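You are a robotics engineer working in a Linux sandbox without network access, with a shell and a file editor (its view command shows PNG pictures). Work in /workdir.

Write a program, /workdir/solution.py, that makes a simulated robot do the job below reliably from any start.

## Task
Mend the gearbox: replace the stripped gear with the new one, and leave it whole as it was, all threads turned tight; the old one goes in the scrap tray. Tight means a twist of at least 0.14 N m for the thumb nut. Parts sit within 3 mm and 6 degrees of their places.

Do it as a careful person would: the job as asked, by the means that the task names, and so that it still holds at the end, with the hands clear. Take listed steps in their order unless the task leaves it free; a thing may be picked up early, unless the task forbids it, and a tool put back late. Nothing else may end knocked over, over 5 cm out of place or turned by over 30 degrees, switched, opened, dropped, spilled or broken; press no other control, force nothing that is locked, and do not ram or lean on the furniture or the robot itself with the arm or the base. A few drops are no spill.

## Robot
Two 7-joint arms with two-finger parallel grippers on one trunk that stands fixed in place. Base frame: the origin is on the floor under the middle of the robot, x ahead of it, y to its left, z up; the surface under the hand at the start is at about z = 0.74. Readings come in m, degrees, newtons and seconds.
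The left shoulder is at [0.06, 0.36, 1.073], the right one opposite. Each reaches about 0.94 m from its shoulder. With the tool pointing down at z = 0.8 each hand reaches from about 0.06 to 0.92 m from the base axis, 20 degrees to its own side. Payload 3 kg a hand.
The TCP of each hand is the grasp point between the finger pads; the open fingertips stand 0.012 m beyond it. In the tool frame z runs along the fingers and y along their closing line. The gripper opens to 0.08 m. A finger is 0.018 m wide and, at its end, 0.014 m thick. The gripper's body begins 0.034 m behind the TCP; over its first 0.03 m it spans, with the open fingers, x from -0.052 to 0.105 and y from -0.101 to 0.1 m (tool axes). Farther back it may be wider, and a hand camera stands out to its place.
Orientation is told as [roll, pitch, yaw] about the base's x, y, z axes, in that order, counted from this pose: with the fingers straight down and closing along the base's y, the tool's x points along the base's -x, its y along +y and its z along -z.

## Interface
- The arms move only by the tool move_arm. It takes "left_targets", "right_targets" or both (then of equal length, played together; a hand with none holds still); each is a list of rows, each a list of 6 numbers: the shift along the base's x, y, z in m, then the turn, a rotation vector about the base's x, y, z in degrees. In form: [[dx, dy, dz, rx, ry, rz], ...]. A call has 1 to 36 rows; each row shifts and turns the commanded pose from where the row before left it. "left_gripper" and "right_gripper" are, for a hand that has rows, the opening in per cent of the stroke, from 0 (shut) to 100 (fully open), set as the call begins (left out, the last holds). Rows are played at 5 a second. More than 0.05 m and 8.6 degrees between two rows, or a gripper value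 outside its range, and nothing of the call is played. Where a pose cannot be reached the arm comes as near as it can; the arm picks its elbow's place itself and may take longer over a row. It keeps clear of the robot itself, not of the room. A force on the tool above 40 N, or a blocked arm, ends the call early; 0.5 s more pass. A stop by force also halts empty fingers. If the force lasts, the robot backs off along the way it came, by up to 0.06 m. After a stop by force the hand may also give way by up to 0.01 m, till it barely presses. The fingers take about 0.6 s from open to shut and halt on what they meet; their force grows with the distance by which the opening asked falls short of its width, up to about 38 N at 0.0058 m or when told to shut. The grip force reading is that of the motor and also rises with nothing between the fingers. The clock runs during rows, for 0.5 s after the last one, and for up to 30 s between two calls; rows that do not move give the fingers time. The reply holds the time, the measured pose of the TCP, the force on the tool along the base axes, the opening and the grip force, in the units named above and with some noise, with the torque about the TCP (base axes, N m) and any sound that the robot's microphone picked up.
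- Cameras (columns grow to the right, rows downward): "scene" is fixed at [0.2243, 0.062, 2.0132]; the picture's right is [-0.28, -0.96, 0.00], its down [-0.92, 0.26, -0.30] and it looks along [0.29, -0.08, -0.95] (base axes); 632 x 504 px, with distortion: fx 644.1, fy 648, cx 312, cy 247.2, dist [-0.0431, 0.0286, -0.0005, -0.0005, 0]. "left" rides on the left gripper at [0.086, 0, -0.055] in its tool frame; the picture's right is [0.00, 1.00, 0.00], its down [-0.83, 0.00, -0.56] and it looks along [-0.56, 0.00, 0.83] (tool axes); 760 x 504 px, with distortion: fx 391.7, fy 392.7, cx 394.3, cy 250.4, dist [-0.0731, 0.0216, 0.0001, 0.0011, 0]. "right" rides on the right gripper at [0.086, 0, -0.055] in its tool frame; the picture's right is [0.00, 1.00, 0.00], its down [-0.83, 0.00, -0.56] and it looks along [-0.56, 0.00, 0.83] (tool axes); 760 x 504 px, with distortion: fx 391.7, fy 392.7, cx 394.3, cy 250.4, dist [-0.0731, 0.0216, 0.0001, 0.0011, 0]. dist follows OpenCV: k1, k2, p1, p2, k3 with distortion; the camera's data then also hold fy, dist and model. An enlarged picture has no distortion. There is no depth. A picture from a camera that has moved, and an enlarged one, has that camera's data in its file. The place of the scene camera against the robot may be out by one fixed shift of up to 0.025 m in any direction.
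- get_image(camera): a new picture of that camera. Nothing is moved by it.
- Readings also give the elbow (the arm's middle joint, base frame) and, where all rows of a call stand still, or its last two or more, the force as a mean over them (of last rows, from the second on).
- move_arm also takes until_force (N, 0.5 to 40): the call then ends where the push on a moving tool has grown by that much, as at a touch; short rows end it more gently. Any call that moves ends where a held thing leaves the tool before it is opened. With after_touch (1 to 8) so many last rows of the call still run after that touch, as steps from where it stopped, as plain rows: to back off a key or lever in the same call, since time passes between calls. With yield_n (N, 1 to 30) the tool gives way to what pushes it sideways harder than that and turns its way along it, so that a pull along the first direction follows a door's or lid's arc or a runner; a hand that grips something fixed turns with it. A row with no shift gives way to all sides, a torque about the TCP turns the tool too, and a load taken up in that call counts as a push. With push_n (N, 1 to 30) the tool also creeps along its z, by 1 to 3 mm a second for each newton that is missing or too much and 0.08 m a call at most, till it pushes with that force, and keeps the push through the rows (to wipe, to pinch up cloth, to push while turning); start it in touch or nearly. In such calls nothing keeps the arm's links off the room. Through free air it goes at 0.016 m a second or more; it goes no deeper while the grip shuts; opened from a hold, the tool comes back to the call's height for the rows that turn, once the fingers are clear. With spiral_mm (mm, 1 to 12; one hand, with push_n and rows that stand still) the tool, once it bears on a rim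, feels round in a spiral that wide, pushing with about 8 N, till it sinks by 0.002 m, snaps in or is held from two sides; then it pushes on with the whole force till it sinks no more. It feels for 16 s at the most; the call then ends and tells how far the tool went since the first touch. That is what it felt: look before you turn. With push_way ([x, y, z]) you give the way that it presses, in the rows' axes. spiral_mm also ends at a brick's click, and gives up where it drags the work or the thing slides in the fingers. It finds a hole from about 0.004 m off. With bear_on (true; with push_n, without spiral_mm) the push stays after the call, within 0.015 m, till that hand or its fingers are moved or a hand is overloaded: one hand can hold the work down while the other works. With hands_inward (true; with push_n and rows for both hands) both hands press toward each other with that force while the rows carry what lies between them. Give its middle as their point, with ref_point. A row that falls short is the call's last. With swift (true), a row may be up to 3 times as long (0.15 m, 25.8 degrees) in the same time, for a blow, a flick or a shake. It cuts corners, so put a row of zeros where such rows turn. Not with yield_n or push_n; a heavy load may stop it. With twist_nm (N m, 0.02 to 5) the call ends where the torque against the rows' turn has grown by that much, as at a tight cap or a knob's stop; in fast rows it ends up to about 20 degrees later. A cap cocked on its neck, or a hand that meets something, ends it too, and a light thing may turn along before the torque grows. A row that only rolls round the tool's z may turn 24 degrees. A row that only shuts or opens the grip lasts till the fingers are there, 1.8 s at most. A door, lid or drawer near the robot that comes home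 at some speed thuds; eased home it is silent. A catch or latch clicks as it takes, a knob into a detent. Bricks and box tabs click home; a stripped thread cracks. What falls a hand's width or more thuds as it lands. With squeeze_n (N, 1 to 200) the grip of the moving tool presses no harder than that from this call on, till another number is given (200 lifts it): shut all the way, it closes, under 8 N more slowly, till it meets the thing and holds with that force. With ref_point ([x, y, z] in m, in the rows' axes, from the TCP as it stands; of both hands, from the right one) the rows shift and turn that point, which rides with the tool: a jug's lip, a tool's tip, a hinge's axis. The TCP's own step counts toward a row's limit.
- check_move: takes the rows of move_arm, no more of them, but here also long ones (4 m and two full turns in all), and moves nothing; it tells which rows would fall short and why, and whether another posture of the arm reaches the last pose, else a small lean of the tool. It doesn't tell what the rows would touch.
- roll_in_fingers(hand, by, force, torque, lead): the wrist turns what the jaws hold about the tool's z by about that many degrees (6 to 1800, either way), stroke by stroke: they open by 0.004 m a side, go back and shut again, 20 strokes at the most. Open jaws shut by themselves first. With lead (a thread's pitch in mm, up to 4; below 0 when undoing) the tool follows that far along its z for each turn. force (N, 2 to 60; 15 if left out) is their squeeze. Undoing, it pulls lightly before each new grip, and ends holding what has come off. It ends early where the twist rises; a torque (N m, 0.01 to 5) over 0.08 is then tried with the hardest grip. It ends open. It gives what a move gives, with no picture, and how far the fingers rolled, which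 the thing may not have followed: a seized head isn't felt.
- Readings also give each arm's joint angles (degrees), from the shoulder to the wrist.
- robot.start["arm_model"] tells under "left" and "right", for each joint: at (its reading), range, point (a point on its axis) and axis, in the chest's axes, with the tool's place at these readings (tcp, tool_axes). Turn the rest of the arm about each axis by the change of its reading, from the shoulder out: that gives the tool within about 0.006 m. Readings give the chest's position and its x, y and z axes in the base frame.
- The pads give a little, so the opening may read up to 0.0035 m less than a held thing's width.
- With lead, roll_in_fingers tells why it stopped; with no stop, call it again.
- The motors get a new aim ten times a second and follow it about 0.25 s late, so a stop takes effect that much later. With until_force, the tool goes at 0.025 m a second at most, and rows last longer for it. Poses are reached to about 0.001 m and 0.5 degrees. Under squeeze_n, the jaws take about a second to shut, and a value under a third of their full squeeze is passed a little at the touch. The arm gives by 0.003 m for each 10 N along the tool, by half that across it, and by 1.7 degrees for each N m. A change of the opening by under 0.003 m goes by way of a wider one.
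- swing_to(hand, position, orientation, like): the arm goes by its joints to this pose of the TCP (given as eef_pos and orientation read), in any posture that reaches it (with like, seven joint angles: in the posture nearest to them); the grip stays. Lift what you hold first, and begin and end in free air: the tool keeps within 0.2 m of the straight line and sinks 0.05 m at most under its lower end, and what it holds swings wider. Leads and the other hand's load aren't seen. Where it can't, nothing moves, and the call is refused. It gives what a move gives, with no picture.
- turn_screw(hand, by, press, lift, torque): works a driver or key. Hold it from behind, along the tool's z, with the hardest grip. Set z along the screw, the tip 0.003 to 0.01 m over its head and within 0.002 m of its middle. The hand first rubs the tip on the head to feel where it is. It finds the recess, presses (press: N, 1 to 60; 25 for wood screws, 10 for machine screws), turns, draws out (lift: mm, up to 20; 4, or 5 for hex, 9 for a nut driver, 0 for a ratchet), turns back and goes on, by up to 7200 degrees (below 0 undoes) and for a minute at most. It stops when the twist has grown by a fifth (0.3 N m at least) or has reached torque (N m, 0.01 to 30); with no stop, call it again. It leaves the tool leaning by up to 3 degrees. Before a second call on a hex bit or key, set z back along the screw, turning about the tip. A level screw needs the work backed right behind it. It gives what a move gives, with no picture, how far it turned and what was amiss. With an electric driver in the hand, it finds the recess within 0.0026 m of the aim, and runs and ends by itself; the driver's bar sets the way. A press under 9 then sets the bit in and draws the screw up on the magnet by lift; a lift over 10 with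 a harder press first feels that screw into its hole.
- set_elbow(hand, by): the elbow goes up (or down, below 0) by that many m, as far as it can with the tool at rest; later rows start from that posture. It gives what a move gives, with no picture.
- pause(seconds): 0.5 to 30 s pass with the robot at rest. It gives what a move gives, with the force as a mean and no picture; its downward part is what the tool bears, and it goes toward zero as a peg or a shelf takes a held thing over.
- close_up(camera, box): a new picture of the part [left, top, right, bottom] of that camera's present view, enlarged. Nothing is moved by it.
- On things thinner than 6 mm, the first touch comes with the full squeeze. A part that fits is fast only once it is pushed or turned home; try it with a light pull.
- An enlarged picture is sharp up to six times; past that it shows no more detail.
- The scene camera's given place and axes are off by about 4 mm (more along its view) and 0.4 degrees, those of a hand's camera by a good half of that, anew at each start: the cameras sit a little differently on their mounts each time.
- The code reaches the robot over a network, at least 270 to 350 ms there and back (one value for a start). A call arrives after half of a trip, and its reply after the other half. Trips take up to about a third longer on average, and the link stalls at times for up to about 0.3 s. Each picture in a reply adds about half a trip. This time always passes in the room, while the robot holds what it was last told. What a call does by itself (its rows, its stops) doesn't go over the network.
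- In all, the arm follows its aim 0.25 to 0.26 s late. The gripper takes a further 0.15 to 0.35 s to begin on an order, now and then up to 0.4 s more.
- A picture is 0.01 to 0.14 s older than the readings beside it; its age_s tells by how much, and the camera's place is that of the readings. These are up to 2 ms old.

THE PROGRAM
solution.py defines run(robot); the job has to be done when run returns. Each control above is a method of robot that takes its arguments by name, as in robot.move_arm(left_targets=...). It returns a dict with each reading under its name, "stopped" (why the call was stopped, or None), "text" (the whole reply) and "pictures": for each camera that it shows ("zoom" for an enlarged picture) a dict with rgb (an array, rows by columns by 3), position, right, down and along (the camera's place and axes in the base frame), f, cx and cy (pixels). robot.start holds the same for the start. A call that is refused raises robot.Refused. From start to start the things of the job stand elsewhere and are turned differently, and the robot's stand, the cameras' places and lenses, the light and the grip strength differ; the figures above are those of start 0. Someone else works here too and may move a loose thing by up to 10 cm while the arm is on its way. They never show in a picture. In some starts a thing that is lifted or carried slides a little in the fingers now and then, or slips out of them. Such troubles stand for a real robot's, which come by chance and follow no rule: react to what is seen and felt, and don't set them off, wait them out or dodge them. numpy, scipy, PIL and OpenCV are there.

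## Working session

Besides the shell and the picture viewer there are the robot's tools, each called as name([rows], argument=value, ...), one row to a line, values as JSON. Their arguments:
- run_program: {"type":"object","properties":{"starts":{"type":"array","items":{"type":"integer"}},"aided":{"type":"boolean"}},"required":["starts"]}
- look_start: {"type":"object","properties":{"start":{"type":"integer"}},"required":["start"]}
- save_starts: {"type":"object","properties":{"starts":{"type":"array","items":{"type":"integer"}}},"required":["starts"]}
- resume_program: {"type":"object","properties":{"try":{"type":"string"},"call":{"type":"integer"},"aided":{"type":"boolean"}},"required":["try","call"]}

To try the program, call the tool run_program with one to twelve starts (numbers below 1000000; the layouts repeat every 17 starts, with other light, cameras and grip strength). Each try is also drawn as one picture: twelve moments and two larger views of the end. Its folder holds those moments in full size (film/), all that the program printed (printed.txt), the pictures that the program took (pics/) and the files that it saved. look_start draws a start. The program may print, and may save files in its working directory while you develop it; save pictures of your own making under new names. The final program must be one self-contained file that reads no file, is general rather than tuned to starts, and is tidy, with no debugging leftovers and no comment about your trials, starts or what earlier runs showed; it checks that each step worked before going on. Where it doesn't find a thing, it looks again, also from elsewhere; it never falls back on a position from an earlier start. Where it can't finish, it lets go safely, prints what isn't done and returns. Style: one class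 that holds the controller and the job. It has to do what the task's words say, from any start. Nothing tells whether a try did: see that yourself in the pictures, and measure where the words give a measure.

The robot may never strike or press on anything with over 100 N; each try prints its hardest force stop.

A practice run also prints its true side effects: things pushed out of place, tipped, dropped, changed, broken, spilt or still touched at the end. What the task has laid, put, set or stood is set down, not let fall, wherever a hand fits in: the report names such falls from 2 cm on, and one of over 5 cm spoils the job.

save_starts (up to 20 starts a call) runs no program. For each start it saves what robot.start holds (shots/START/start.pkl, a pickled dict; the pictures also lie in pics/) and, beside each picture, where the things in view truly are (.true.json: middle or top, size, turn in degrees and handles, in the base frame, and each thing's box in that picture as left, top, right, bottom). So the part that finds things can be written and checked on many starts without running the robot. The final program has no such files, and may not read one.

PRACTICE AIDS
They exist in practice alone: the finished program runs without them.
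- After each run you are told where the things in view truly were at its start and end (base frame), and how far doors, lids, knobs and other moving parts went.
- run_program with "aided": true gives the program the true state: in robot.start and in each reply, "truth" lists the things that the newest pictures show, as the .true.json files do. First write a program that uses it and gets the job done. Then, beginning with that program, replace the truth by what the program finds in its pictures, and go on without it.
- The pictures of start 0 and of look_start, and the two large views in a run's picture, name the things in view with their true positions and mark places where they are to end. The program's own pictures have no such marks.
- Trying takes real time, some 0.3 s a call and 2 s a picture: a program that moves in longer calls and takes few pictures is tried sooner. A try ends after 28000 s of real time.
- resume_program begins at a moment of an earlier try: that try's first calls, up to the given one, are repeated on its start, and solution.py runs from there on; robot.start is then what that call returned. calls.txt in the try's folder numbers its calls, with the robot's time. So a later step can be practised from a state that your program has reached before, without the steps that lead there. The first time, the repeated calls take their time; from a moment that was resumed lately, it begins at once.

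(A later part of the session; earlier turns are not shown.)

```bash
cd /workdir && cat src/b_vision.py
```

```text
# ---------------------------------------------------------------- pictures

def make_view(picture, mount=np.eye(4)):
    """A picture in logarithmic colours, with its camera's pose corrected by the mount's error."""
    axes = Rotation.from_matrix(np.array([picture['right'], picture['down'], picture['along']]).T).as_matrix()
    given = frame(picture['position'], axes)
    image = np.log(picture['rgb'].astype(np.float32) + 10)
    dist = picture.get('dist')
    lens = np.array([[picture['f'], 0, picture['cx']], [0, picture.get('fy', picture['f']), picture['cy']], [0, 0, 1]])
    return Record(given=given, pose=given @ mount, lens=lens, dist=np.zeros(5) if dist is None else np.array(dist),
                  image=image, blurred={}, blind=np.zeros(image.shape[:2], bool))


def project(view, points, pose=None):
    pose = view.pose if pose is None else pose
    local = (np.asarray(points) - pose[:3, 3]) @ pose[:3, :3]
    depth = np.maximum(local[..., 2], 1e-3)
    x, y = np.clip(local[..., 0] / depth, -2, 2), np.clip(local[..., 1] / depth, -2, 2)
    k1, k2, p1, p2, k3 = view.dist
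    rr = x * x + y * y
    gain = 1 + rr * (k1 + rr * (k2 + rr * k3))
    x, y = x * gain + 2 * p1 * x * y + p2 * (rr + 2 * x * x), y * gain + p1 * (rr + 2 * y * y) + 2 * p2 * x * y
    return np.stack([view.lens[0, 0] * x + view.lens[0, 2], view.lens[1, 1] * y + view.lens[1, 2]], -1)


def cast(view, pixels, z):
    """Where the rays of these pixels meet the level z."""
    flat = cv2.undistortPoints(np.asarray(pixels, float).reshape(-1, 1, 2), view.lens, view.dist).reshape(-1, 2)
    rays = np.c_[flat, np.ones(len(flat))] @ view.pose[:3, :3].T
    eye = view.pose[:3, 3]
    return eye + rays * ((z - eye[2]) / np.minimum(rays[:, 2], -1e-3))[:, None]


def pixels_per_metre(view, point):
    return view.lens[0, 0] / max((point - view.pose[:3, 3]) @ view.pose[:3, 2], 0.03)


def smoothed(view, sigma):
    sigma = round(2 ** (round(2 * np.log2(max(sigma, 0.7))) / 2), 2)
    if sigma not in view.blurred:
        view.blurred[sigma] = cv2.GaussianBlur(view.image, (0, 0), sigma)
    return view.blurred[sigma], sigma


def sample(image, pixels):
    count = pixels.size // 2
    rows = np.zeros((-(-count // 1024) * 1024, 2), np.float32)
    rows[:count] = pixels.reshape(-1, 2)
    values = cv2.remap(image, rows.reshape(-1, 1024, 2), None, cv2.INTER_LINEAR, borderMode=cv2.BORDER_REPLICATE)
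    return values.reshape(len(rows), -1)[:count].reshape(pixels.shape[:-1] + image.shape[2:])


def in_sight(view, pixels):
    height, width = view.blind.shape
    x, y = np.rint(pixels[..., 0]).astype(int), np.rint(pixels[..., 1]).astype(int)
    inside = (x > 2) & (x < width - 3) & (y > 2) & (y < height - 3)
    return inside & ~view.blind[np.clip(y, 0, height - 1), np.clip(x, 0, width - 1)]


def table_colour(view):
    """The picture's usual near-grey colour, which is that of the table."""
    colours = view.image[::6, ::6][~view.blind[::6, ::6]]
    grey = np.ptp(colours, axis=1) < 0.3
    return np.median(colours[grey] if grey.mean() > 0.1 else colours, axis=0)


def likeness(view, colour):
    """For each pixel, from 0 to 1: how well its difference from the table's colour fits a colour's name."""
    step = smoothed(view, 0.7)[0] - table_colour(view)
    red, blue, light = step[..., 0] - step[..., 1], step[..., 2] - step[..., 1], step.mean(-1)
    tint = np.hypot(red, blue)
    margins = {'yellow': (-blue - 0.45, red - 0.02, 0.7 - red), 'red': (red - 0.6,),
               'blue': (blue - red - 0.45, blue - 0.1), 'green': (-red - 0.2, -blue - 0.15),
               'brown': (red - 0.15, -blue - 0.15), 'black': (-light - 0.25, 0.4 - tint),
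               'white': (light, 0.35 - tint), 'grey': (0.35 - tint,)}[colour]
    return (np.clip(np.min(margins, axis=0) / 0.2 + 0.5, 0, 1) * ~view.blind).astype(np.float32)


# ---------------------------------------------------------------- outlines of parts

def hidden(form, points, eye):
    """Which points the form hides from the eye, all in the form's frame."""
    ray = eye - points
    covered = np.zeros(len(points), bool)
    spans = [(z0, z1, r) for r, z0, z1, _ in form.drums] or [(0, form.height, None)]
    for z0, z1, radius in spans:
        rise = np.maximum(ray[:, 2], 1e-6)
        lo, hi = np.maximum((z0 - points[:, 2]) / rise, 0.004), (z1 - points[:, 2]) / rise
        for share in np.linspace(0, 1, 9):
            at = points + ray * (lo + share * (hi - lo))[:, None]
            if radius is None:
                inside = np.all(np.abs(at[:, :2]) < form.block[:2] - 0.2 * MM, axis=1)
            else:
                inside = np.hypot(at[:, 0], at[:, 1]) < radius - 0.2 * MM
            covered |= inside & (hi > lo)
    return covered


def outline(view, form, pose, others=()):
    """The form's edges that the camera sees: points and tangents in the form's frame, and which are toothed."""
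    eye = carry(np.linalg.inv(pose), view.pose[:3, 3])
    points, tangents, toothed = [], [], []

    def add(at, along, kind='sharp'):
        points.append(at)
        tangents.append(np.broadcast_to(along, at.shape))
        toothed.append(np.full(len(at), kind == 'toothed'))

    def circle(radius, z, kind='sharp', u=0.0):
        angles = np.linspace(0, 2 * np.pi, int(np.clip(radius / MM * 4, 20, 48)), endpoint=False)
        add(ring(radius, z, angles) + [u, 0, 0], ring(1, 0, angles + np.pi / 2), kind)

    for radius, z0, z1, kind in form.drums:
        if kind == 'faint':
            continue
        circle(radius, z1, kind)
        if radius == form.radius:
            circle(radius, z0, kind)
        spread = np.arccos(min(radius / max(np.hypot(eye[0], eye[1]), 1e-6), 1.0))
        if kind == 'sharp' and spread > 0.5:
            for z in np.linspace(z0, z1, 6)[1:-1]:
                add(ring(radius, z, np.arctan2(eye[1], eye[0]) + np.array([-spread, spread])), UP)
    for u, radius, z in form.bores:
        circle(radius, z, u=u)
    if form.block is not None:
        length, width, height = form.block
        for side in (-1, 1):
            for z in (0, height):
                add(np.linspace([-length, side * width, z], [length, side * width, z], 34)[1:-1], [1.0, 0, 0])
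                add(np.linspace([side * length, -width, z], [side * length, width, z], 14)[1:-1], [0, 1.0, 0])
    points, tangents, toothed = np.vstack(points), np.vstack(tangents), np.concatenate(toothed)
    keep = ~hidden(form, points, eye)
    for other, at in others:
        inverse = np.linalg.inv(at)
        keep &= ~hidden(other, carry(inverse @ pose, points), carry(inverse, view.pose[:3, 3]))
    return points[keep], tangents[keep], toothed[keep]


def across(view, points, tangents):
    """Pixels of edge points, and the unit normals of the edges in the picture."""
    pixels = project(view, points)
    along = project(view, points + tangents * 0.2 * MM) - pixels
    along /= np.maximum(np.linalg.norm(along, axis=-1, keepdims=True), 1e-9)
    return pixels, np.stack([along[:, 1], -along[:, 0]], -1)


def edge_steps(view, pixels, normals, toothed, scale, blur):
    """The colour step across the edge at each pixel (..., edge point, 2)."""
    steps = np.zeros(pixels.shape[:-1], np.float32)
    for group, width in ((~toothed, blur), (toothed, max(blur, 1.1 * MM))):
        if group.any():
            image, sigma = smoothed(view, width * scale)
            at, off = pixels[..., group, :], normals[group] * sigma
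            steps[..., group] = np.linalg.norm(sample(image, at + off) - sample(image, at - off), axis=-1)
    return steps


def match(view, form, pose, shifts, blur, others=()):
    """For each shift of the pose: how well the picture shows the form's edges there, from 0 to 1."""
    points, tangents, toothed = outline(view, form, pose, others)
    if len(points) < 12:
        return np.zeros(len(shifts))
    points = carry(pose, points)
    _, normals = across(view, points, tangents @ pose[:3, :3].T)
    pixels = project(view, points + shifts[:, None])
    steps = edge_steps(view, pixels, normals, toothed, pixels_per_metre(view, pose[:3, 3]), blur)
    seen = in_sight(view, pixels)
    return (seen * steps ** 2 / (steps ** 2 + 0.15 ** 2)).sum(1) / np.maximum(seen.sum(1), 0.6 * len(points))


def fit(view, form, pose, moved, spread, others=(), start=2.0 * MM):
    """Fit the outline to the picture's edges.

    moved(pose, x) is the pose changed by the free values x, which are expected to lie within spread of zero.
    Returns the fitted pose, x, and the share of the outline that lies on edges.
    """
    spread = np.asarray(spread, float)
    x, share = np.zeros(len(spread)), 0.0
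    scale = pixels_per_metre(view, pose[:3, 3])
    for reach in np.geomspace(start, 0.7 * MM, 5):
        now = moved(pose, x)
        points, tangents, toothed = outline(view, form, now, others)
        pixels, normals = across(view, carry(now, points), tangents @ now[:3, :3].T)
        seen = in_sight(view, pixels)
        if seen.sum() < 12:
            return pose, x, 0.0
        points, toothed, pixels, normals = points[seen], toothed[seen], pixels[seen], normals[seen]
        span = np.where(toothed, max(reach, 1.6 * MM), max(reach, 1.5 / scale)) * scale
        grid = np.linspace(-1, 1, 21)
        steps = edge_steps(view, pixels + grid[:, None, None] * (normals * span[:, None]), normals, toothed, scale, 0.25 * MM)
        peaks = (steps[1:-1] >= steps[:-2]) & (steps[1:-1] > steps[2:])
        merit = peaks * np.minimum(steps[1:-1], 0.4) * (1 - 0.6 * grid[1:-1, None] ** 2)
        best, index = merit.argmax(0) + 1, np.arange(len(points))
        before, top, after = steps[best - 1, index], steps[best, index], steps[best + 1, index]
        offset = (grid[best] + 0.05 * np.clip((after - before) / (2 * top - before - after + 1e-9), -1, 1)) * span
        weight = (merit.max(0) > 0) * top ** 2 / (top ** 2 + 0.1 ** 2)
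        slope = np.stack([((project(view, carry(moved(pose, x + 0.01 * d), points)) - pixels) * normals).sum(1) * 100
                          for d in np.diag(spread)], -1)
        noise = 0.4 * span
        change = np.zeros(len(x))
        for _ in range(4):
            miss = (offset - slope @ change) / noise
            trust = weight / (1 + miss ** 2) ** 2 / noise ** 2 / 4
            change = np.linalg.solve(slope.T @ (slope * trust[:, None]) + np.eye(len(x)),
                                     slope.T @ (trust * offset) - x / spread)
        x = x + change * spread
        share = float(np.mean(weight * (np.abs(offset - slope @ change) < 0.55 * span)))
    return moved(pose, x), x, share


def slid_and_turned(pose, x):
    return frame(pose[:3, 3] + [x[0], x[1], 0], turn('z', x[2]) @ pose[:3, :3])


def settle(view, form, pose, reach, others=()):
    """The level shift within reach that fits best; returns the pose and the share of its outline on edges."""
    shifts = grid_of_shifts(reach, 0.75 * MM)
    pose = shifted(pose, shifts[match(view, form, pose, shifts, 0.5 * MM, others).argmax()])
    spread = [3 * MM, 3 * MM, 1e-6 if form.block is None else 3.0]
    pose, _, share = fit(view, form, pose, slid_and_turned, spread, others, 1.2 * MM if form.block is None else 3 * MM)
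    return pose, share


def horn_dots(view, pose):
    """Centre the horn on its ring of dark dots; returns its pose, turned so that x meets a dot, and their contrast."""
    angles = np.linspace(0, 2 * np.pi, 10 * HORN_DOTS, endpoint=False)
    light = smoothed(view, 0.4 * MM * pixels_per_metre(view, pose[:3, 3]))[0][..., 1].copy()
    wave = np.exp(1j * HORN_DOTS * angles)
    for reach, step in ((2.0 * MM, 0.4 * MM), (0.4 * MM, 0.08 * MM)):
        shifts = grid_of_shifts(reach, step)
        beat = -sample(light, project(view, carry(pose, ring(HORN_DOT_RING, HORN.height, angles)) + shifts[:, None])) @ wave
        best = np.abs(beat).argmax()
        pose = shifted(pose, shifts[best])
    phase = np.degrees(np.angle(beat[best])) / HORN_DOTS
    return pose @ frame([0, 0, 0], turn('z', phase)), 2 * np.abs(beat[best]) / len(angles)


# ---------------------------------------------------------------- finding things

def find_gearbox(view, table):
    """The gearbox frame, from two nuts and a horn in a row on a red bar; None if the picture has no such row."""
    _, _, stats, centres = cv2.connectedComponentsWithStats((likeness(view, 'yellow') > 0.5).astype(np.uint8))
    spots = cast(view, centres[1:], table + 0.085) if len(centres) > 1 else np.zeros((0, 3))
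    sizes = np.array([2 * np.sqrt(area / np.pi) / pixels_per_metre(view, spot) for spot, area in zip(spots, stats[1:, 4])])
    spots = spots[(sizes > 0.012) & (sizes < 0.06)]
    red, best, best_merit = likeness(view, 'red'), None, 0.35
    for first in spots:
        for last in spots:
            length = np.linalg.norm(last - first)
            if abs(length - 2 * POST) > 0.02:
                continue
            along = (last - first) / length
            box = frame([*(first + last)[:2] / 2, table], turn('z', np.degrees(np.arctan2(along[1], along[0]))))
            miss = np.linalg.norm(spots - carry(box, [SHAFT, 0, 0.085]), axis=1).min()
            bar = carry(box, np.linspace([-0.075, 0, 0.076], [0.005, 0, 0.076], 20))
            merit = sample(red, project(view, bar)).mean() - miss / 0.03 - abs(length - 2 * POST) / 0.06
            if merit > best_merit:
                best, best_merit = box, merit
    return best




def patches(view, colour, z):
    """Each patch of a colour, laid on the level z: the frame of the rectangle round it, its length and its width."""
    mask = cv2.morphologyEx((likeness(view, colour) > 0.5).astype(np.uint8), cv2.MORPH_CLOSE, np.ones((5, 5), np.uint8))
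    for contour in cv2.findContours(mask, cv2.RETR_EXTERNAL, cv2.CHAIN_APPROX_NONE)[0]:
        if cv2.contourArea(contour) > 60:
            middle, (length, width), angle = cv2.minAreaRect(cast(view, contour, z)[:, :2].astype(np.float32))
            yield frame([*middle, z], turn('z', angle + 90 * (width > length))), max(length, width), min(length, width)


def find_tray(view, table):
    """The frame of the scrap tray, on the table; None unless the picture shows all of it."""
    for pose, length, width in patches(view, 'green', table + TRAY_RIM / 2):
        ray = pose[:3, 3] - view.pose[:3, 3]
        walls = TRAY_RIM * np.abs(ray @ pose[:3, :2]) / -ray[2]
        rim = carry(pose, lattice(np.array([-0.48, 0.48]) * length, np.array([-0.48, 0.48]) * width, 0.01))
        if np.abs([length, width] - walls - TRAY_SIZE).max() < 0.012 and in_sight(view, project(view, rim)).mean() > 0.97:
            return raised(pose, table)
    return None


def face(form):
    """Points on the form's upper faces, where it shows its colour."""
    if form.block is not None:
        return lattice([-0.085, 0.085], [-0.011, 0.011], 0.022) + UP * form.height
    return ring(0.7 * form.radius, max(form.drums)[2], np.arange(12) * np.pi / 6)


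def find_part(view, form, near, reach, allowed=None):
    """The best fit of an upright part on the level of the pose near, within reach of it and where allowed(places).

    Returns its pose and its merit, from 0 to 1.
    """
    colours, guesses = likeness(view, form.colour), [near]
    if form.block is not None:
        guesses = [frame(near[:3, 3], turn('z', half) @ pose[:3, :3]) for half in (0, 180)
                   for pose, length, width in patches(view, form.colour, near[2, 3] + form.height)
                   if length > 0.1 and width > 0.015 and apart(pose, near) < reach + 0.06]
    best, best_merit = near, 0.0
    for guess in guesses:
        shifts = grid_of_shifts(reach, 2 * MM)
        shifts = shifts[allowed(guess[:3, 3] + shifts)] if allowed else shifts
        if not len(shifts):
            continue
        pixels = project(view, carry(guess, face(form)) + shifts[:, None])
        colour = (sample(colours, pixels) * in_sight(view, pixels)).mean(1)
        shifts, colour = shifts[colour > 0.55], colour[colour > 0.55]
        score = colour * match(view, form, guess, shifts, 0.8 * MM) if len(shifts) else np.zeros(1)
        for _ in range(4):
            index = score.argmax()
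            if score[index] < 0.12:
                break
            pose, share = settle(view, form, shifted(guess, shifts[index]), 2.5 * MM)
            if share * colour[index] > best_merit:
                best, best_merit = pose, share * colour[index]
            score[np.linalg.norm(shifts - shifts[index], axis=1) < 8 * MM] = 0
    return best, best_merit


def height_on_pin(view, form, seat, most):
    """How far above its seat, up to most, a part stands on its pin, and the merit of that fit."""
    shifts = np.arange(-2 * MM, most + MM, 0.5 * MM)[:, None] * UP
    guess = shifted(seat, shifts[match(view, form, seat, shifts, 0.5 * MM).argmax()])
    pose, _, share = fit(view, form, guess, shifted, [0.3 * MM, 0.3 * MM, 2 * MM], (), 1.2 * MM)
    colour = sample(likeness(view, form.colour), project(view, carry(pose, face(form)))).mean()
    return pose[2, 3] - seat[2, 3], share * colour


def bare_table(view):
    """The pixels that show nothing but the table top."""
    image = smoothed(view, 1.4)[0]
    step = image - table_colour(view)
    slope = np.sqrt(sum(cv2.Sobel(image, -1, *way, scale=1 / 8) ** 2 for way in ((1, 0), (0, 1))).sum(-1))
    plain = (np.ptp(step, axis=-1) < 0.16) & ~view.blind
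    plain &= slope < max(0.018, 3.5 * np.median(slope[plain])) if plain.any() else False
    plain = cv2.erode(plain.astype(np.uint8), np.ones((5, 5), np.uint8))
    count, labels, stats, _ = cv2.connectedComponentsWithStats(plain, connectivity=4)
    bare = np.zeros(plain.shape, np.uint8)
    for label in range(1, count):
        area = labels == label if stats[label, cv2.CC_STAT_AREA] > 0.04 * plain.size else None
        if area is not None and abs(np.median(step[area])) < 0.3:
            bare[area] = 1
    return cv2.dilate(cv2.morphologyEx(bare, cv2.MORPH_CLOSE, np.ones((3, 3), np.uint8)), np.ones((7, 7), np.uint8)) > 0


def finger_mask(view, tcp, width):
    """The pixels that the fingers cover at this opening."""
    mask = np.zeros(view.blind.shape, np.uint8)
    pad = [(x, y, z) for x in (0.0, 0.010) for y in (0.0, 0.016) for z in (-0.012, 0.013)]
    shank = [(x, y, z) for x in (-0.012, 0.012) for y, z in ((0.006, 0.012), (0.016, 0.012), (0.008, -0.034), (0.034, -0.034))]
    for side in (-1, 1):
        for corners in (pad, shank):
            pixels = project(view, carry(tcp, (np.array(corners) + [0, width / 2, 0]) * [1, side, 1]))
            cv2.fillConvexPoly(mask, cv2.convexHull(pixels.astype(np.int32)), 1)
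    return mask > 0


def landmarks(view, box):
    """The tops of the horn and the nuts that the picture shows near their seats.

    Each is (view, point in the gearbox frame, pixel, pixels per metre, the horn's turn or None).
    """
    for _, form, u, seat, _ in PARTS[:3]:
        pose = box @ frame([u, 0, seat * MM])
        if not in_sight(view, project(view, carry(pose, ring(form.radius, form.height, np.arange(8))))).all():
            continue
        pose, merit = find_part(view, form, pose, 14 * MM)
        pose, contrast = horn_dots(view, pose) if form is HORN else (pose, 1.0)
        if merit > FOUND and contrast > 0.1:
            yield (view, [u, 0, seat * MM + form.height], project(view, carry(pose, UP * form.height)),
                   pixels_per_metre(view, pose[:3, 3]), heading(pose) if form is HORN else None)


def adjust(marks, box):
    """The camera's error on its mount and the gearbox frame that best explain the landmarks, and each one's miss."""
    spread = np.array([2 * MM, 2 * MM, 4 * MM, 0.005, 0.005, 0.005, 0.02, 0.02, 0.01, 3.0])

    def unpack(x):
        x = x * spread
        return (frame(x[:3], Rotation.from_rotvec(x[3:6]).as_matrix()),
                frame(box[:3, 3] + x[6:9], turn('z', x[9]) @ box[:3, :3]))

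    def misses(x):
        mount, moved = unpack(x)
        return np.array([project(view, carry(moved, point), view.given @ mount) - pixel for view, point, pixel, _, _ in marks])

    scales = np.array([mark[3] for mark in marks])[:, None]
    x = least_squares(lambda x: np.r_[(misses(x) / np.hypot(0.3, 0.1 * MM * scales)).ravel(), x],
                      np.zeros(len(spread)), loss='soft_l1', f_scale=2).x
    return (*unpack(x), np.linalg.norm(misses(x) / scales, axis=1))


def hand_underside(opening):
    """Points of the hand's underside in the tool frame, with a margin all round: fingers, body and camera."""
    half = opening / 2
    fingers = lattice([-0.012, 0.012], [half - 0.002, half + 0.018], 0.008) + UP * FINGERTIP
    shanks = lattice([-0.014, 0.014], [half + 0.018, half + 0.036], 0.009) - UP * 0.010
    return np.vstack([fingers, fingers * [1, -1, 1], shanks, shanks * [1, -1, 1],
                      lattice([-0.056, 0.056], [-0.108, 0.108], 0.012) - UP * 0.034,
                      lattice([0.068, 0.116], [-0.036, 0.036], 0.012) - UP * 0.040])
```

```bash
cd /workdir && sed -n 1,420p src/c_job.py
```

```text
class Mender:
    """Drives the two arms, one at a time, and does the job with them.

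    A step that goes wrong raises RuntimeError; bring() then makes things safe, looks again and retries.
    """

    def __init__(self, robot):
        self.robot, self.reply, self.hand = robot, robot.start, 'right'
        self.offsets = {hand: np.zeros(3) for hand in HANDS}
        self.mounts = {hand: np.eye(4) for hand in HANDS}
        self.boxes, self.tray, self.horn_turn = {}, None, 0.0
        self.map_frame = self.cells = self.ground = self.bare = None
        self.held = self.grasp = None
        self.parts = [Record(name=name, form=form, seat=frame([u, 0, seat * MM]), tip=tip * MM,
                             pose=None, place='table' if form is NEW_GEAR else 'seat')
                      for name, form, u, seat, tip in PARTS]

    # ------------------------------------------------------------ readings

    def ask(self, control, **arguments):
        self.reply = getattr(self.robot, control)(**arguments)

    def read(self, name):
        return np.array(self.reply[f'{self.hand}_{name}'])

    @property
    def box(self):
        """The gearbox frame as the working hand's camera has measured it."""
        return self.boxes[self.hand]

    @property
    def table(self):
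        return self.box[2, 3]

    @property
    def side(self):
        return 1 if self.hand == 'right' else -1

    def tcp(self):
        """The tool's pose, brought into agreement with the place of its camera."""
        axes = Rotation.from_euler('xyz', self.read('orientation'), degrees=True).as_matrix() @ TOOL_DOWN
        return frame(self.read('eef_pos') + self.offsets[self.hand], axes)

    def look(self):
        self.ask('pause', seconds=0.5)
        view = make_view(self.robot.get_image(camera=self.hand)['pictures'][self.hand], self.mounts[self.hand])
        self.offsets[self.hand] += view.given[:3, 3] - carry(self.tcp(), CAMERA_AT)
        view.blind = finger_mask(view, self.tcp(), self.read('grip_width'))
        dev_look(self, view)  #DEV
        return view

    # ------------------------------------------------------------ what the arms can reach

    def shoulder(self, hand):
        return np.array(self.reply['chest position']) + self.robot.start['arm_model'][hand]['point'][0]

    def spare_reach(self, hand, places):
        """How much farther out than these places the hand could be, pointing down."""
        offset = np.asarray(places) - self.shoulder(hand)
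        limit = np.sqrt(np.maximum(ARM_LENGTH ** 2 - (offset[..., 2] + WRIST_ABOVE) ** 2, 0)) + WRIST_BEHIND
        return limit - np.hypot(offset[..., 0], offset[..., 1])

    def bearing(self, places):
        offset = np.asarray(places) - self.shoulder(self.hand)
        return np.degrees(np.arctan2(offset[..., 1], offset[..., 0]))

    def drawn_in(self, pose):
        """The pose, drawn toward the shoulder as far as it takes to reach it with ease."""
        short = max(0.02 - self.spare_reach(self.hand, pose[:3, 3]), 0)
        return shifted(pose, -short * turn('z', self.bearing(pose[:3, 3]))[:, 0])

    def spin(self, places=None, yaw=None):
        """The wrist's turn from the middle of its range, anticlockwise from above: now, or at places with a yaw."""
        model, now = self.robot.start['arm_model'][self.hand], self.tcp()
        spin = np.sign(model['axis'][-1][2]) * (self.read('joint angles')[-1] - np.mean(model['range'][-1]))
        if places is None:
            return spin
        return wrap(spin + yaw - heading(now) - self.bearing(places) + self.bearing(now[:3, 3]))

    def best_hand(self, *places):
        """The hand with most reach to spare at all these places, and how much."""
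        spare = {hand: self.spare_reach(hand, places).min() for hand in HANDS}
        hand = max(HANDS, key=lambda hand: min(spare[hand], 0.06) + 0.02 * (hand == self.hand and spare[hand] > 0.02))
        return hand, spare[hand]

    # ------------------------------------------------------------ moves

    def move(self, rows, opening=None, **options):
        """Play rows with the working hand; returns why they were stopped, or None."""
        if opening is not None:
            options[f'{self.hand}_gripper'] = float(np.clip(100 * opening / STROKE, 0, 100))
        for first in range(0, len(rows), 36):
            self.ask('move_arm', **{f'{self.hand}_targets': np.array(rows[first:first + 36], float).tolist()}, **options)
            if self.held and self.read('grip_width') < self.held.form.width - 4 * MM:
                part, self.held = self.held, None
                part.pose, part.place = self.tcp() @ self.grasp, 'lost'
                raise RuntimeError(f'the {part.name} slipped out of the fingers')
            if self.reply['stopped']:
                return self.reply['stopped']
        return None

    def rows_to(self, goals, step):
        """Rows through these poses, with the wrist turning the way round that its range allows."""
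        rows, start, spin = [], self.tcp(), self.spin()
        for goal in goals:
            goal_spin = self.spin(goal[:3, 3], heading(goal))
            yaw = goal_spin - spin + self.bearing(goal[:3, 3]) - self.bearing(start[:3, 3])
            lean = Rotation.from_matrix(turn('z', -yaw) @ goal[:3, :3] @ start[:3, :3].T).as_rotvec(degrees=True)
            shift = goal[:3, 3] - start[:3, 3]
            count = int(max(np.linalg.norm(shift) / step, np.hypot(yaw, np.linalg.norm(lean)) / 8.2)) + 1
            turns = [Rotation.from_euler('z', yaw * share, degrees=True) * Rotation.from_rotvec(lean * share, degrees=True)
                     for share in np.linspace(0, 1, count + 1)]
            rows += [[*shift / count, *(after * before.inv()).as_rotvec(degrees=True)] for before, after in zip(turns, turns[1:])]
            start, spin = goal, goal_spin
        return rows

    def go(self, *goals, opening=None, step=0.035):
        stopped = self.move(self.rows_to(goals, step), opening)
        miss = np.linalg.norm((self.tcp() - goals[-1])[:3, 3])
        if stopped or miss > 0.02:
            raise RuntimeError(f'the {self.hand} hand did not arrive ({stopped or "out of reach"})')

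    def steady(self, goal, within=0.35 * MM):
        """Correct the last millimetres, always arriving from above so that the joints' play stays on one side."""
        for _ in range(4):
            now = self.tcp()
            log('steady', (now - goal)[:3, 3] * 1e3, wrap(heading(now) - heading(goal)), _)  #DEV
            if np.linalg.norm((now - goal)[:3, 3]) < within and abs(wrap(heading(now) - heading(goal))) < within / MM:
                break
            self.go(shifted(goal, UP * 8 * MM), goal, step=6 * MM)

    def travel(self, goal, opening=None):
        """Up, across and down to the goal."""
        now = self.tcp()
        level = self.table + TRAVEL_HEIGHT
        if apart(now, goal) < 0.04 and min(now[2, 3], goal[2, 3]) > level - 0.01 or (
                apart(now, goal) < 5 * MM and abs(wrap(heading(now) - heading(goal))) < 5):
            return self.go(goal, opening=opening)
        if now[2, 3] < level - 0.01:
            self.go(raised(now, level))
        return self.go(*([raised(goal, level)] if goal[2, 3] < level else []), goal, opening=opening)

    def feel(self, z, force, step=3 * MM):
        """Go straight up or down to the level z; returns whether that force stopped the hand."""
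        rise = z - self.tcp()[2, 3]
        count = int(abs(rise) / step) + 1
        return bool(self.move([[0, 0, rise / count, 0, 0, 0]] * count, until_force=force))

    def roll(self, angle, rise=None, **options):
        """Turn about the vertical, by default rising as a nut would; returns why it was stopped, or None."""
        count = int(abs(angle) / 23.5) + 1
        rise = THREAD_PITCH * angle / 360 if rise is None else rise
        return self.move([[0, 0, rise / count, 0, 0, angle / count]] * count, **options)

    def rest(self):
        """Take the working hand out of the way."""
        goal = tool_pose(self.shoulder(self.hand) + [0.42, -0.06 * self.side, -0.05], 0.0)
        if apart(self.tcp(), goal) > 0.02:
            self.travel(goal) if self.hand in self.boxes else self.go(goal)

    def use(self, hand):
        if hand != self.hand:
            self.rest()
            self.hand = hand

    # ------------------------------------------------------------ the survey

    def spot_gearbox(self):
        """A first, rough gearbox frame: from the pictures of the start, else from new ones."""
        for camera in ('scene', *HANDS):
            box = find_gearbox(make_view(self.robot.start['pictures'][camera]), TABLE_ABOUT)
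            if box is not None:
                return box
        for hand in HANDS:
            self.hand = hand
            self.rest()
        box = find_gearbox(self.overview(), TABLE_ABOUT)
        for hand in HANDS:
            self.hand = hand
            for ahead, inward in ((0.40, 0.20), (0.52, 0.28), (0.45, -0.05)):
                if box is None:
                    self.go(tool_pose(self.shoulder(hand) + [ahead, inward * self.side, 0.0], 0.0))
                    box = find_gearbox(self.look(), TABLE_ABOUT)
            self.rest()
        if box is None:
            raise RuntimeError('the gearbox is nowhere to be seen')
        return box

    def overview(self):
        return make_view(self.robot.get_image(camera='scene')['pictures']['scene'])

    def look_from(self, u, v, z, yaw, pitch=0.0):
        """A picture from a pose given in the gearbox frame; at yaw 0 the camera is on the robot's side."""
        self.travel(self.drawn_in(tool_pose(carry(self.box, [u, v, z]), heading(self.box) + 90 + yaw, pitch)), STROKE)
        return self.look()

    def calibrate(self):
        """Measure the gearbox, and how the working hand's camera sits, from all round; returns the pictures."""
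        side = self.side
        views = [self.look_from(0.22 * side, -0.19, 0.31, 0)]
        box = find_gearbox(views[0], self.table)
        self.boxes[self.hand] = self.box if box is None else box
        stations = [(0.06, -0.06, 0.16, 0, -22), (0.085, -0.005, 0.17, 0, 0), (0.085, 0.0, 0.15, 90, 0),
                    (0.085, -0.005, 0.17, 179, 0)]
        for _ in range(3):
            views += [self.look_from(u * side, v, z, yaw * side, pitch) for u, v, z, yaw, pitch in stations]
            marks = [mark for view in views for mark in landmarks(view, self.box)]
            if len(marks) >= 6:
                self.mounts[self.hand], self.boxes[self.hand], misses = adjust(marks, self.box)
                log('calibrated', self.hand, self.mounts[self.hand][:3, 3] * 1e3, self.box[:3, 3] * 1e3, heading(self.box), misses * 1e3)  #DEV
                for view in views:
                    view.pose = view.given @ self.mounts[self.hand]
                good = [mark for mark, miss in zip(marks, misses) if miss < 0.7 * MM]
                phases = [np.exp(1j * np.radians(HORN_DOTS * mark[4])) for mark in good if mark[4] is not None]
                if len(good) >= 8 and len({id(mark[0]) for mark in good}) >= 4 and phases:
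                    self.horn_turn = np.degrees(np.angle(sum(phases))) / HORN_DOTS
                    return views
            stations = [(u - 0.02, v + 0.005, z + 0.015, yaw, pitch) for u, v, z, yaw, pitch in stations]
        raise RuntimeError(f'the {self.hand} camera could not measure the gearbox')

    def survey(self):
        """Measure the gearbox, find the tray and the new gear, and map the free table."""
        box = self.spot_gearbox()
        self.boxes = dict.fromkeys(HANDS, box)
        views = []
        for hand in HANDS:
            self.use(hand)
            views += self.calibrate()
            self.boxes.update({other: self.box for other in HANDS[HANDS.index(hand):]})
        for part in self.parts[:-1]:
            part.pose = self.box @ part.seat
        self.draw_map(views)
        gear, best = self.parts[-1], FOUND
        for extra in ((), (0.2, 0.0, 0.3, 90), (0.0, -0.1, 0.3, 0), (0.1, 0.03, 0.3, 179)):
            views = [self.look_from(*extra)] if extra else views
            for view in views:
                if self.tray is None:
                    self.tray = find_tray(view, self.table)
                if best < 0.55:
                    pose, merit = find_part(view, NEW_GEAR, self.box, 0.36, self.open_table(gear))
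                    if merit > best:
                        gear.pose, best = pose, merit
            if self.tray is not None and gear.pose is not None:
                self.clear_on_map(self.within(self.tray, 0.075, 0.063) | self.within(gear.pose, 0.05))
                dev_map(self, 'survey')  #DEV
                return
        raise RuntimeError('the scrap tray or the new gear is nowhere to be seen')

    # ------------------------------------------------------------ the map of the table

    def draw_map(self, views):
        rows, columns = np.indices(MAP_SIZE)
        local = np.stack([columns, rows, 0 * rows], -1) * MAP_CELL + [*MAP_CORNER, 0]
        self.map_frame, self.cells = self.box, carry(self.box, local)
        self.bare = np.zeros(MAP_SIZE, bool)
        for view in views:
            pixels = project(view, self.cells)
            seen = in_sight(view, pixels) & (sample(bare_table(view).astype(np.float32), pixels) > 0.5)
            from_front = view.pose[:3, 2] @ self.box[:3, 1] > 0.3
            self.bare |= seen & (from_front | (local[..., 1] > -0.08))
        self.clear_on_map(self.within(self.box, 0.14, 0.055))

    def clear_on_map(self, cells):
        """Count these cells as table, and guess the height of all that is left: beyond the front edge, none."""
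        self.bare |= cells
        top = np.zeros(MAP_SIZE, np.uint8)
        cv2.fillConvexPoly(top, cv2.convexHull(np.argwhere(self.bare)[:, ::-1].astype(np.int32)), 1)
        in_front = (np.cumsum(top, axis=0) == 0) & top.any(axis=0)
        fringe = cv2.dilate(in_front.astype(np.uint8), np.ones((5, 1), np.uint8)) > 0
        depth = cv2.distanceTransform((~self.bare & ~fringe).astype(np.uint8), cv2.DIST_L2, 3) * MAP_CELL
        self.ground = np.minimum(0.03 + 2 * depth, 0.12) * (depth > 1.2 * MAP_CELL)

    def within(self, pose, length, width=None):
        """The cells in a rectangle of this half length and half width, or in a circle."""
        local = np.abs(carry(np.linalg.inv(pose), self.cells))
        if width is None:
            return np.hypot(local[..., 0], local[..., 1]) < length
        return (local[..., 0] < length) & (local[..., 1] < width)

    def on_map(self, grid, places):
        index = np.rint((carry(np.linalg.inv(self.map_frame), places)[..., :2] - MAP_CORNER) / MAP_CELL).astype(int)
        return grid[np.clip(index[..., 1], 0, MAP_SIZE[0] - 1), np.clip(index[..., 0], 0, MAP_SIZE[1] - 1)]

    def relief(self, without):
        """The height of all that stands on the table, but for one part."""
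        things = [(self.within(self.box, 0.132, 0.014), 0.008), (self.within(self.box, 0.108, 0.040), 0.032),
                  (self.within(self.box, 0.040, 0.007), 0.072)]
        things += [(self.within(self.box @ frame([u, 0, 0]), 0.009), 0.085) for u in (-POST, POST)]
        if self.tray is not None:
            things.append((self.within(self.tray, 0.057, 0.045), TRAY_RIM))
        for part in self.parts:
            if part is not without and part.pose is not None and part.place != 'lost':
                size = part.form.block[:2] + 2 * MM if part.form is BRIDGE else [part.form.radius + 2 * MM]
                things.append((self.within(part.pose, *size), part.pose[2, 3] + part.form.height - self.table))
        return np.max([self.ground] + [cells * height for cells, height in things], axis=0)

    def crowding(self, heights, places, yaw, opening):
        """For a TCP at each place: how far the hand would cut into things, summed over its underside."""
        points = places[:, None] + carry(tool_pose([0, 0, 0], yaw), hand_underside(opening))
        heights = self.on_map(heights, points)
        return (np.maximum(heights + 6 * MM - (points[..., 2] - self.table), 0) * (heights > 0)).sum(1)

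    def open_table(self, part):
        """A test of places: could the part stand there, on the table and not where another thing is known to be?"""
        table = cv2.morphologyEx(self.bare.astype(np.uint8), cv2.MORPH_CLOSE, np.ones((27, 27), np.uint8)) > 0
        table &= ~self.within(self.box, 0.11, 0.04)
        for other in self.parts:
            if other is not part and other.place == 'table' and other.form is part.form:
                table &= ~self.within(other.pose, 0.015)
        return lambda places: self.on_map(table, places)

    def best_yaw(self, part, place, yaws=None):
        """The hand's yaw that leaves most room round a part at this place."""
        yaws = heading(self.box) + np.arange(0, 360, 10.0) if yaws is None else np.array(yaws)
        heights, spins = self.relief(part), np.abs(self.spin(place, yaws))
        costs = [self.crowding(heights, place[None], yaw, self.opening_for(part))[0] for yaw in yaws]
        return yaws[np.argmin(costs + spins * 1e-5 + 100 * (spins > SPIN_LIMIT - 10))]

    def free_spot(self, part, hands):
        """A tool pose to lay the held part down at, with room all round and in reach of these hands."""
        heights, form = self.relief(part), part.form
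        room = cv2.distanceTransform((self.bare & (heights == 0)).astype(np.uint8), cv2.DIST_L2, 5) * MAP_CELL
        spine = lattice([-0.09, 0.09], [0, 0], 0.015) if form is BRIDGE else np.zeros((1, 3))
        places = self.cells[::2, ::2][room[::2, ::2] > form.radius + 0.012] + UP * form.grip
        places = places[np.min([self.spare_reach(hand, places) for hand in hands], axis=0) > 0.03]
        places = places[np.abs(carry(np.linalg.inv(self.box), places)[:, 0]) < 0.36]
        best, least = None, 10.0
        for yaw in heading(self.box) + np.arange(0, 360, 30.0):
            laid = tool_pose([0, 0, 0], yaw) @ self.grasp
            if not len(places) or form is BRIDGE and abs(wrap(heading(laid) - heading(self.box))) > 65:
                continue
            gap = self.on_map(room, places[:, None] + carry(laid, spine)).min(1) - form.radius
            spins = np.abs(self.spin(places, yaw))
            costs = (np.linalg.norm(places - carry(self.box, part.seat[:3, 3]), axis=1) + spins * 3e-4
                     + 12 * np.maximum(0.04 - gap, 0) + 100 * ((gap < 0.012) | (spins > SPIN_LIMIT - 20)))
            order = np.argsort(costs)[:400]
            costs = costs[order] + 50 * self.crowding(heights, places[order], yaw, self.opening_for(part))
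            if costs.min() < least:
                best, least = tool_pose(places[order[costs.argmin()]], yaw), costs.min()
        if best is None:
            raise RuntimeError(f'there is no room on the table for the {part.name}')
        log('spot', part.name, carry(np.linalg.inv(self.box), best[:3, 3]) * 1e3, heading(best), least)  #DEV
        return best

    # ------------------------------------------------------------ finding loose things again

    def look_at(self, place, yaw, height=TRAVEL_HEIGHT):
        """A picture with this place near its middle."""
        pose = raised(tool_pose(place, yaw), self.table + height)
        self.travel(self.drawn_in(pose @ frame([0.025 + 0.4 * (height - TRAVEL_HEIGHT), 0, 0])), None if self.held else STROKE)
        return self.look()

    def viewpoints(self, place, yaw):
        """Pictures of a place: from close by, then from higher up and from other sides."""
        yield self.look_at(place, yaw)
        middle = yaw - self.spin(place, yaw)
        for height, by in ((0.24, 0), (0.24, 100), (0.24, -100)):
            yield self.look_at(place, middle + by, height)

    def locate(self, part):
        """Find a part on the table anew."""
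        near = frame([*part.pose[:2, 3], self.table], turn('z', heading(part.pose)))
        place = near[:3, 3] + UP * part.form.grip
        for count, view in enumerate(self.viewpoints(place, self.grip_yaw(part, near))):
            for reach in (0.008, 0.25 if count else 0.13):
                pose, merit = find_part(view, part.form, near, reach, self.open_table(part))
                log('locate', part.name, count, reach, merit, (pose - near)[:2, 3] * 1e3)  #DEV
                if merit > FOUND:
                    part.pose, part.place = pose, 'table'
                    return
        raise RuntimeError(f'the {part.name} is nowhere to be seen')

    def locate_tray(self):
        place = self.tray[:3, 3]
        for view in self.viewpoints(place, heading(self.box) + 90 + 90 * self.side):
            tray = find_tray(view, self.table)
            if tray is not None:
                log('tray', (tray - self.tray)[:2, 3] * 1e3)  #DEV
                self.tray = tray
                return
        raise RuntimeError('the scrap tray is nowhere to be seen')

    def seat_gap(self, part):
        """Look at the part's seat: how far above it the part stands, or None if it is not on its pin."""
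        seat = self.box @ part.seat
        view = self.look_at(seat[:3, 3], heading(self.box) + 90 + 90 * self.side)
        gap, merit = height_on_pin(view, part.form, seat, part.tip - part.seat[2, 3])
        log('seat_gap', part.name, gap * 1e3, merit)  #DEV
        return gap if merit > 0.3 else None

    # ------------------------------------------------------------ gripping and laying down

    def opening_for(self, part):
        return part.form.width + 14 * MM

    def grip_yaw(self, part, pose):
        yaws = heading(pose) + np.array([0.0, 180.0]) if part.form is BRIDGE else None
        return self.best_yaw(part, pose[:3, 3] + UP * part.form.grip, yaws)

    def over(self, part, pose, yaw):
        """The tool pose for gripping the part at this pose."""
        return tool_pose(pose[:3, 3] + UP * part.form.grip, yaw)

    def hover(self, part, goal):
        """Bring the open fingers just above the part, or its pin, and look."""
        top = max(goal[2, 3] - part.form.grip + part.form.height, self.table + part.tip * (part.place == 'seat'))
        self.travel(raised(goal, top + FINGERTIP + 10 * MM), self.opening_for(part))
        return self.look()

    def straddle(self, goal):
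        """Lower the open fingers round a part."""
        self.steady(raised(goal, self.tcp()[2, 3]), 0.6 * MM)
        if self.feel(goal[2, 3], 4, 5 * MM) and self.tcp()[2, 3] > goal[2, 3] + 3 * MM:
            raise RuntimeError('the fingers met something on their way down')
        self.steady(goal, 0.6 * MM)

    def shut(self, part, squeeze=30):
        self.move(np.zeros((1, 6)), 0.0, squeeze_n=squeeze)
```

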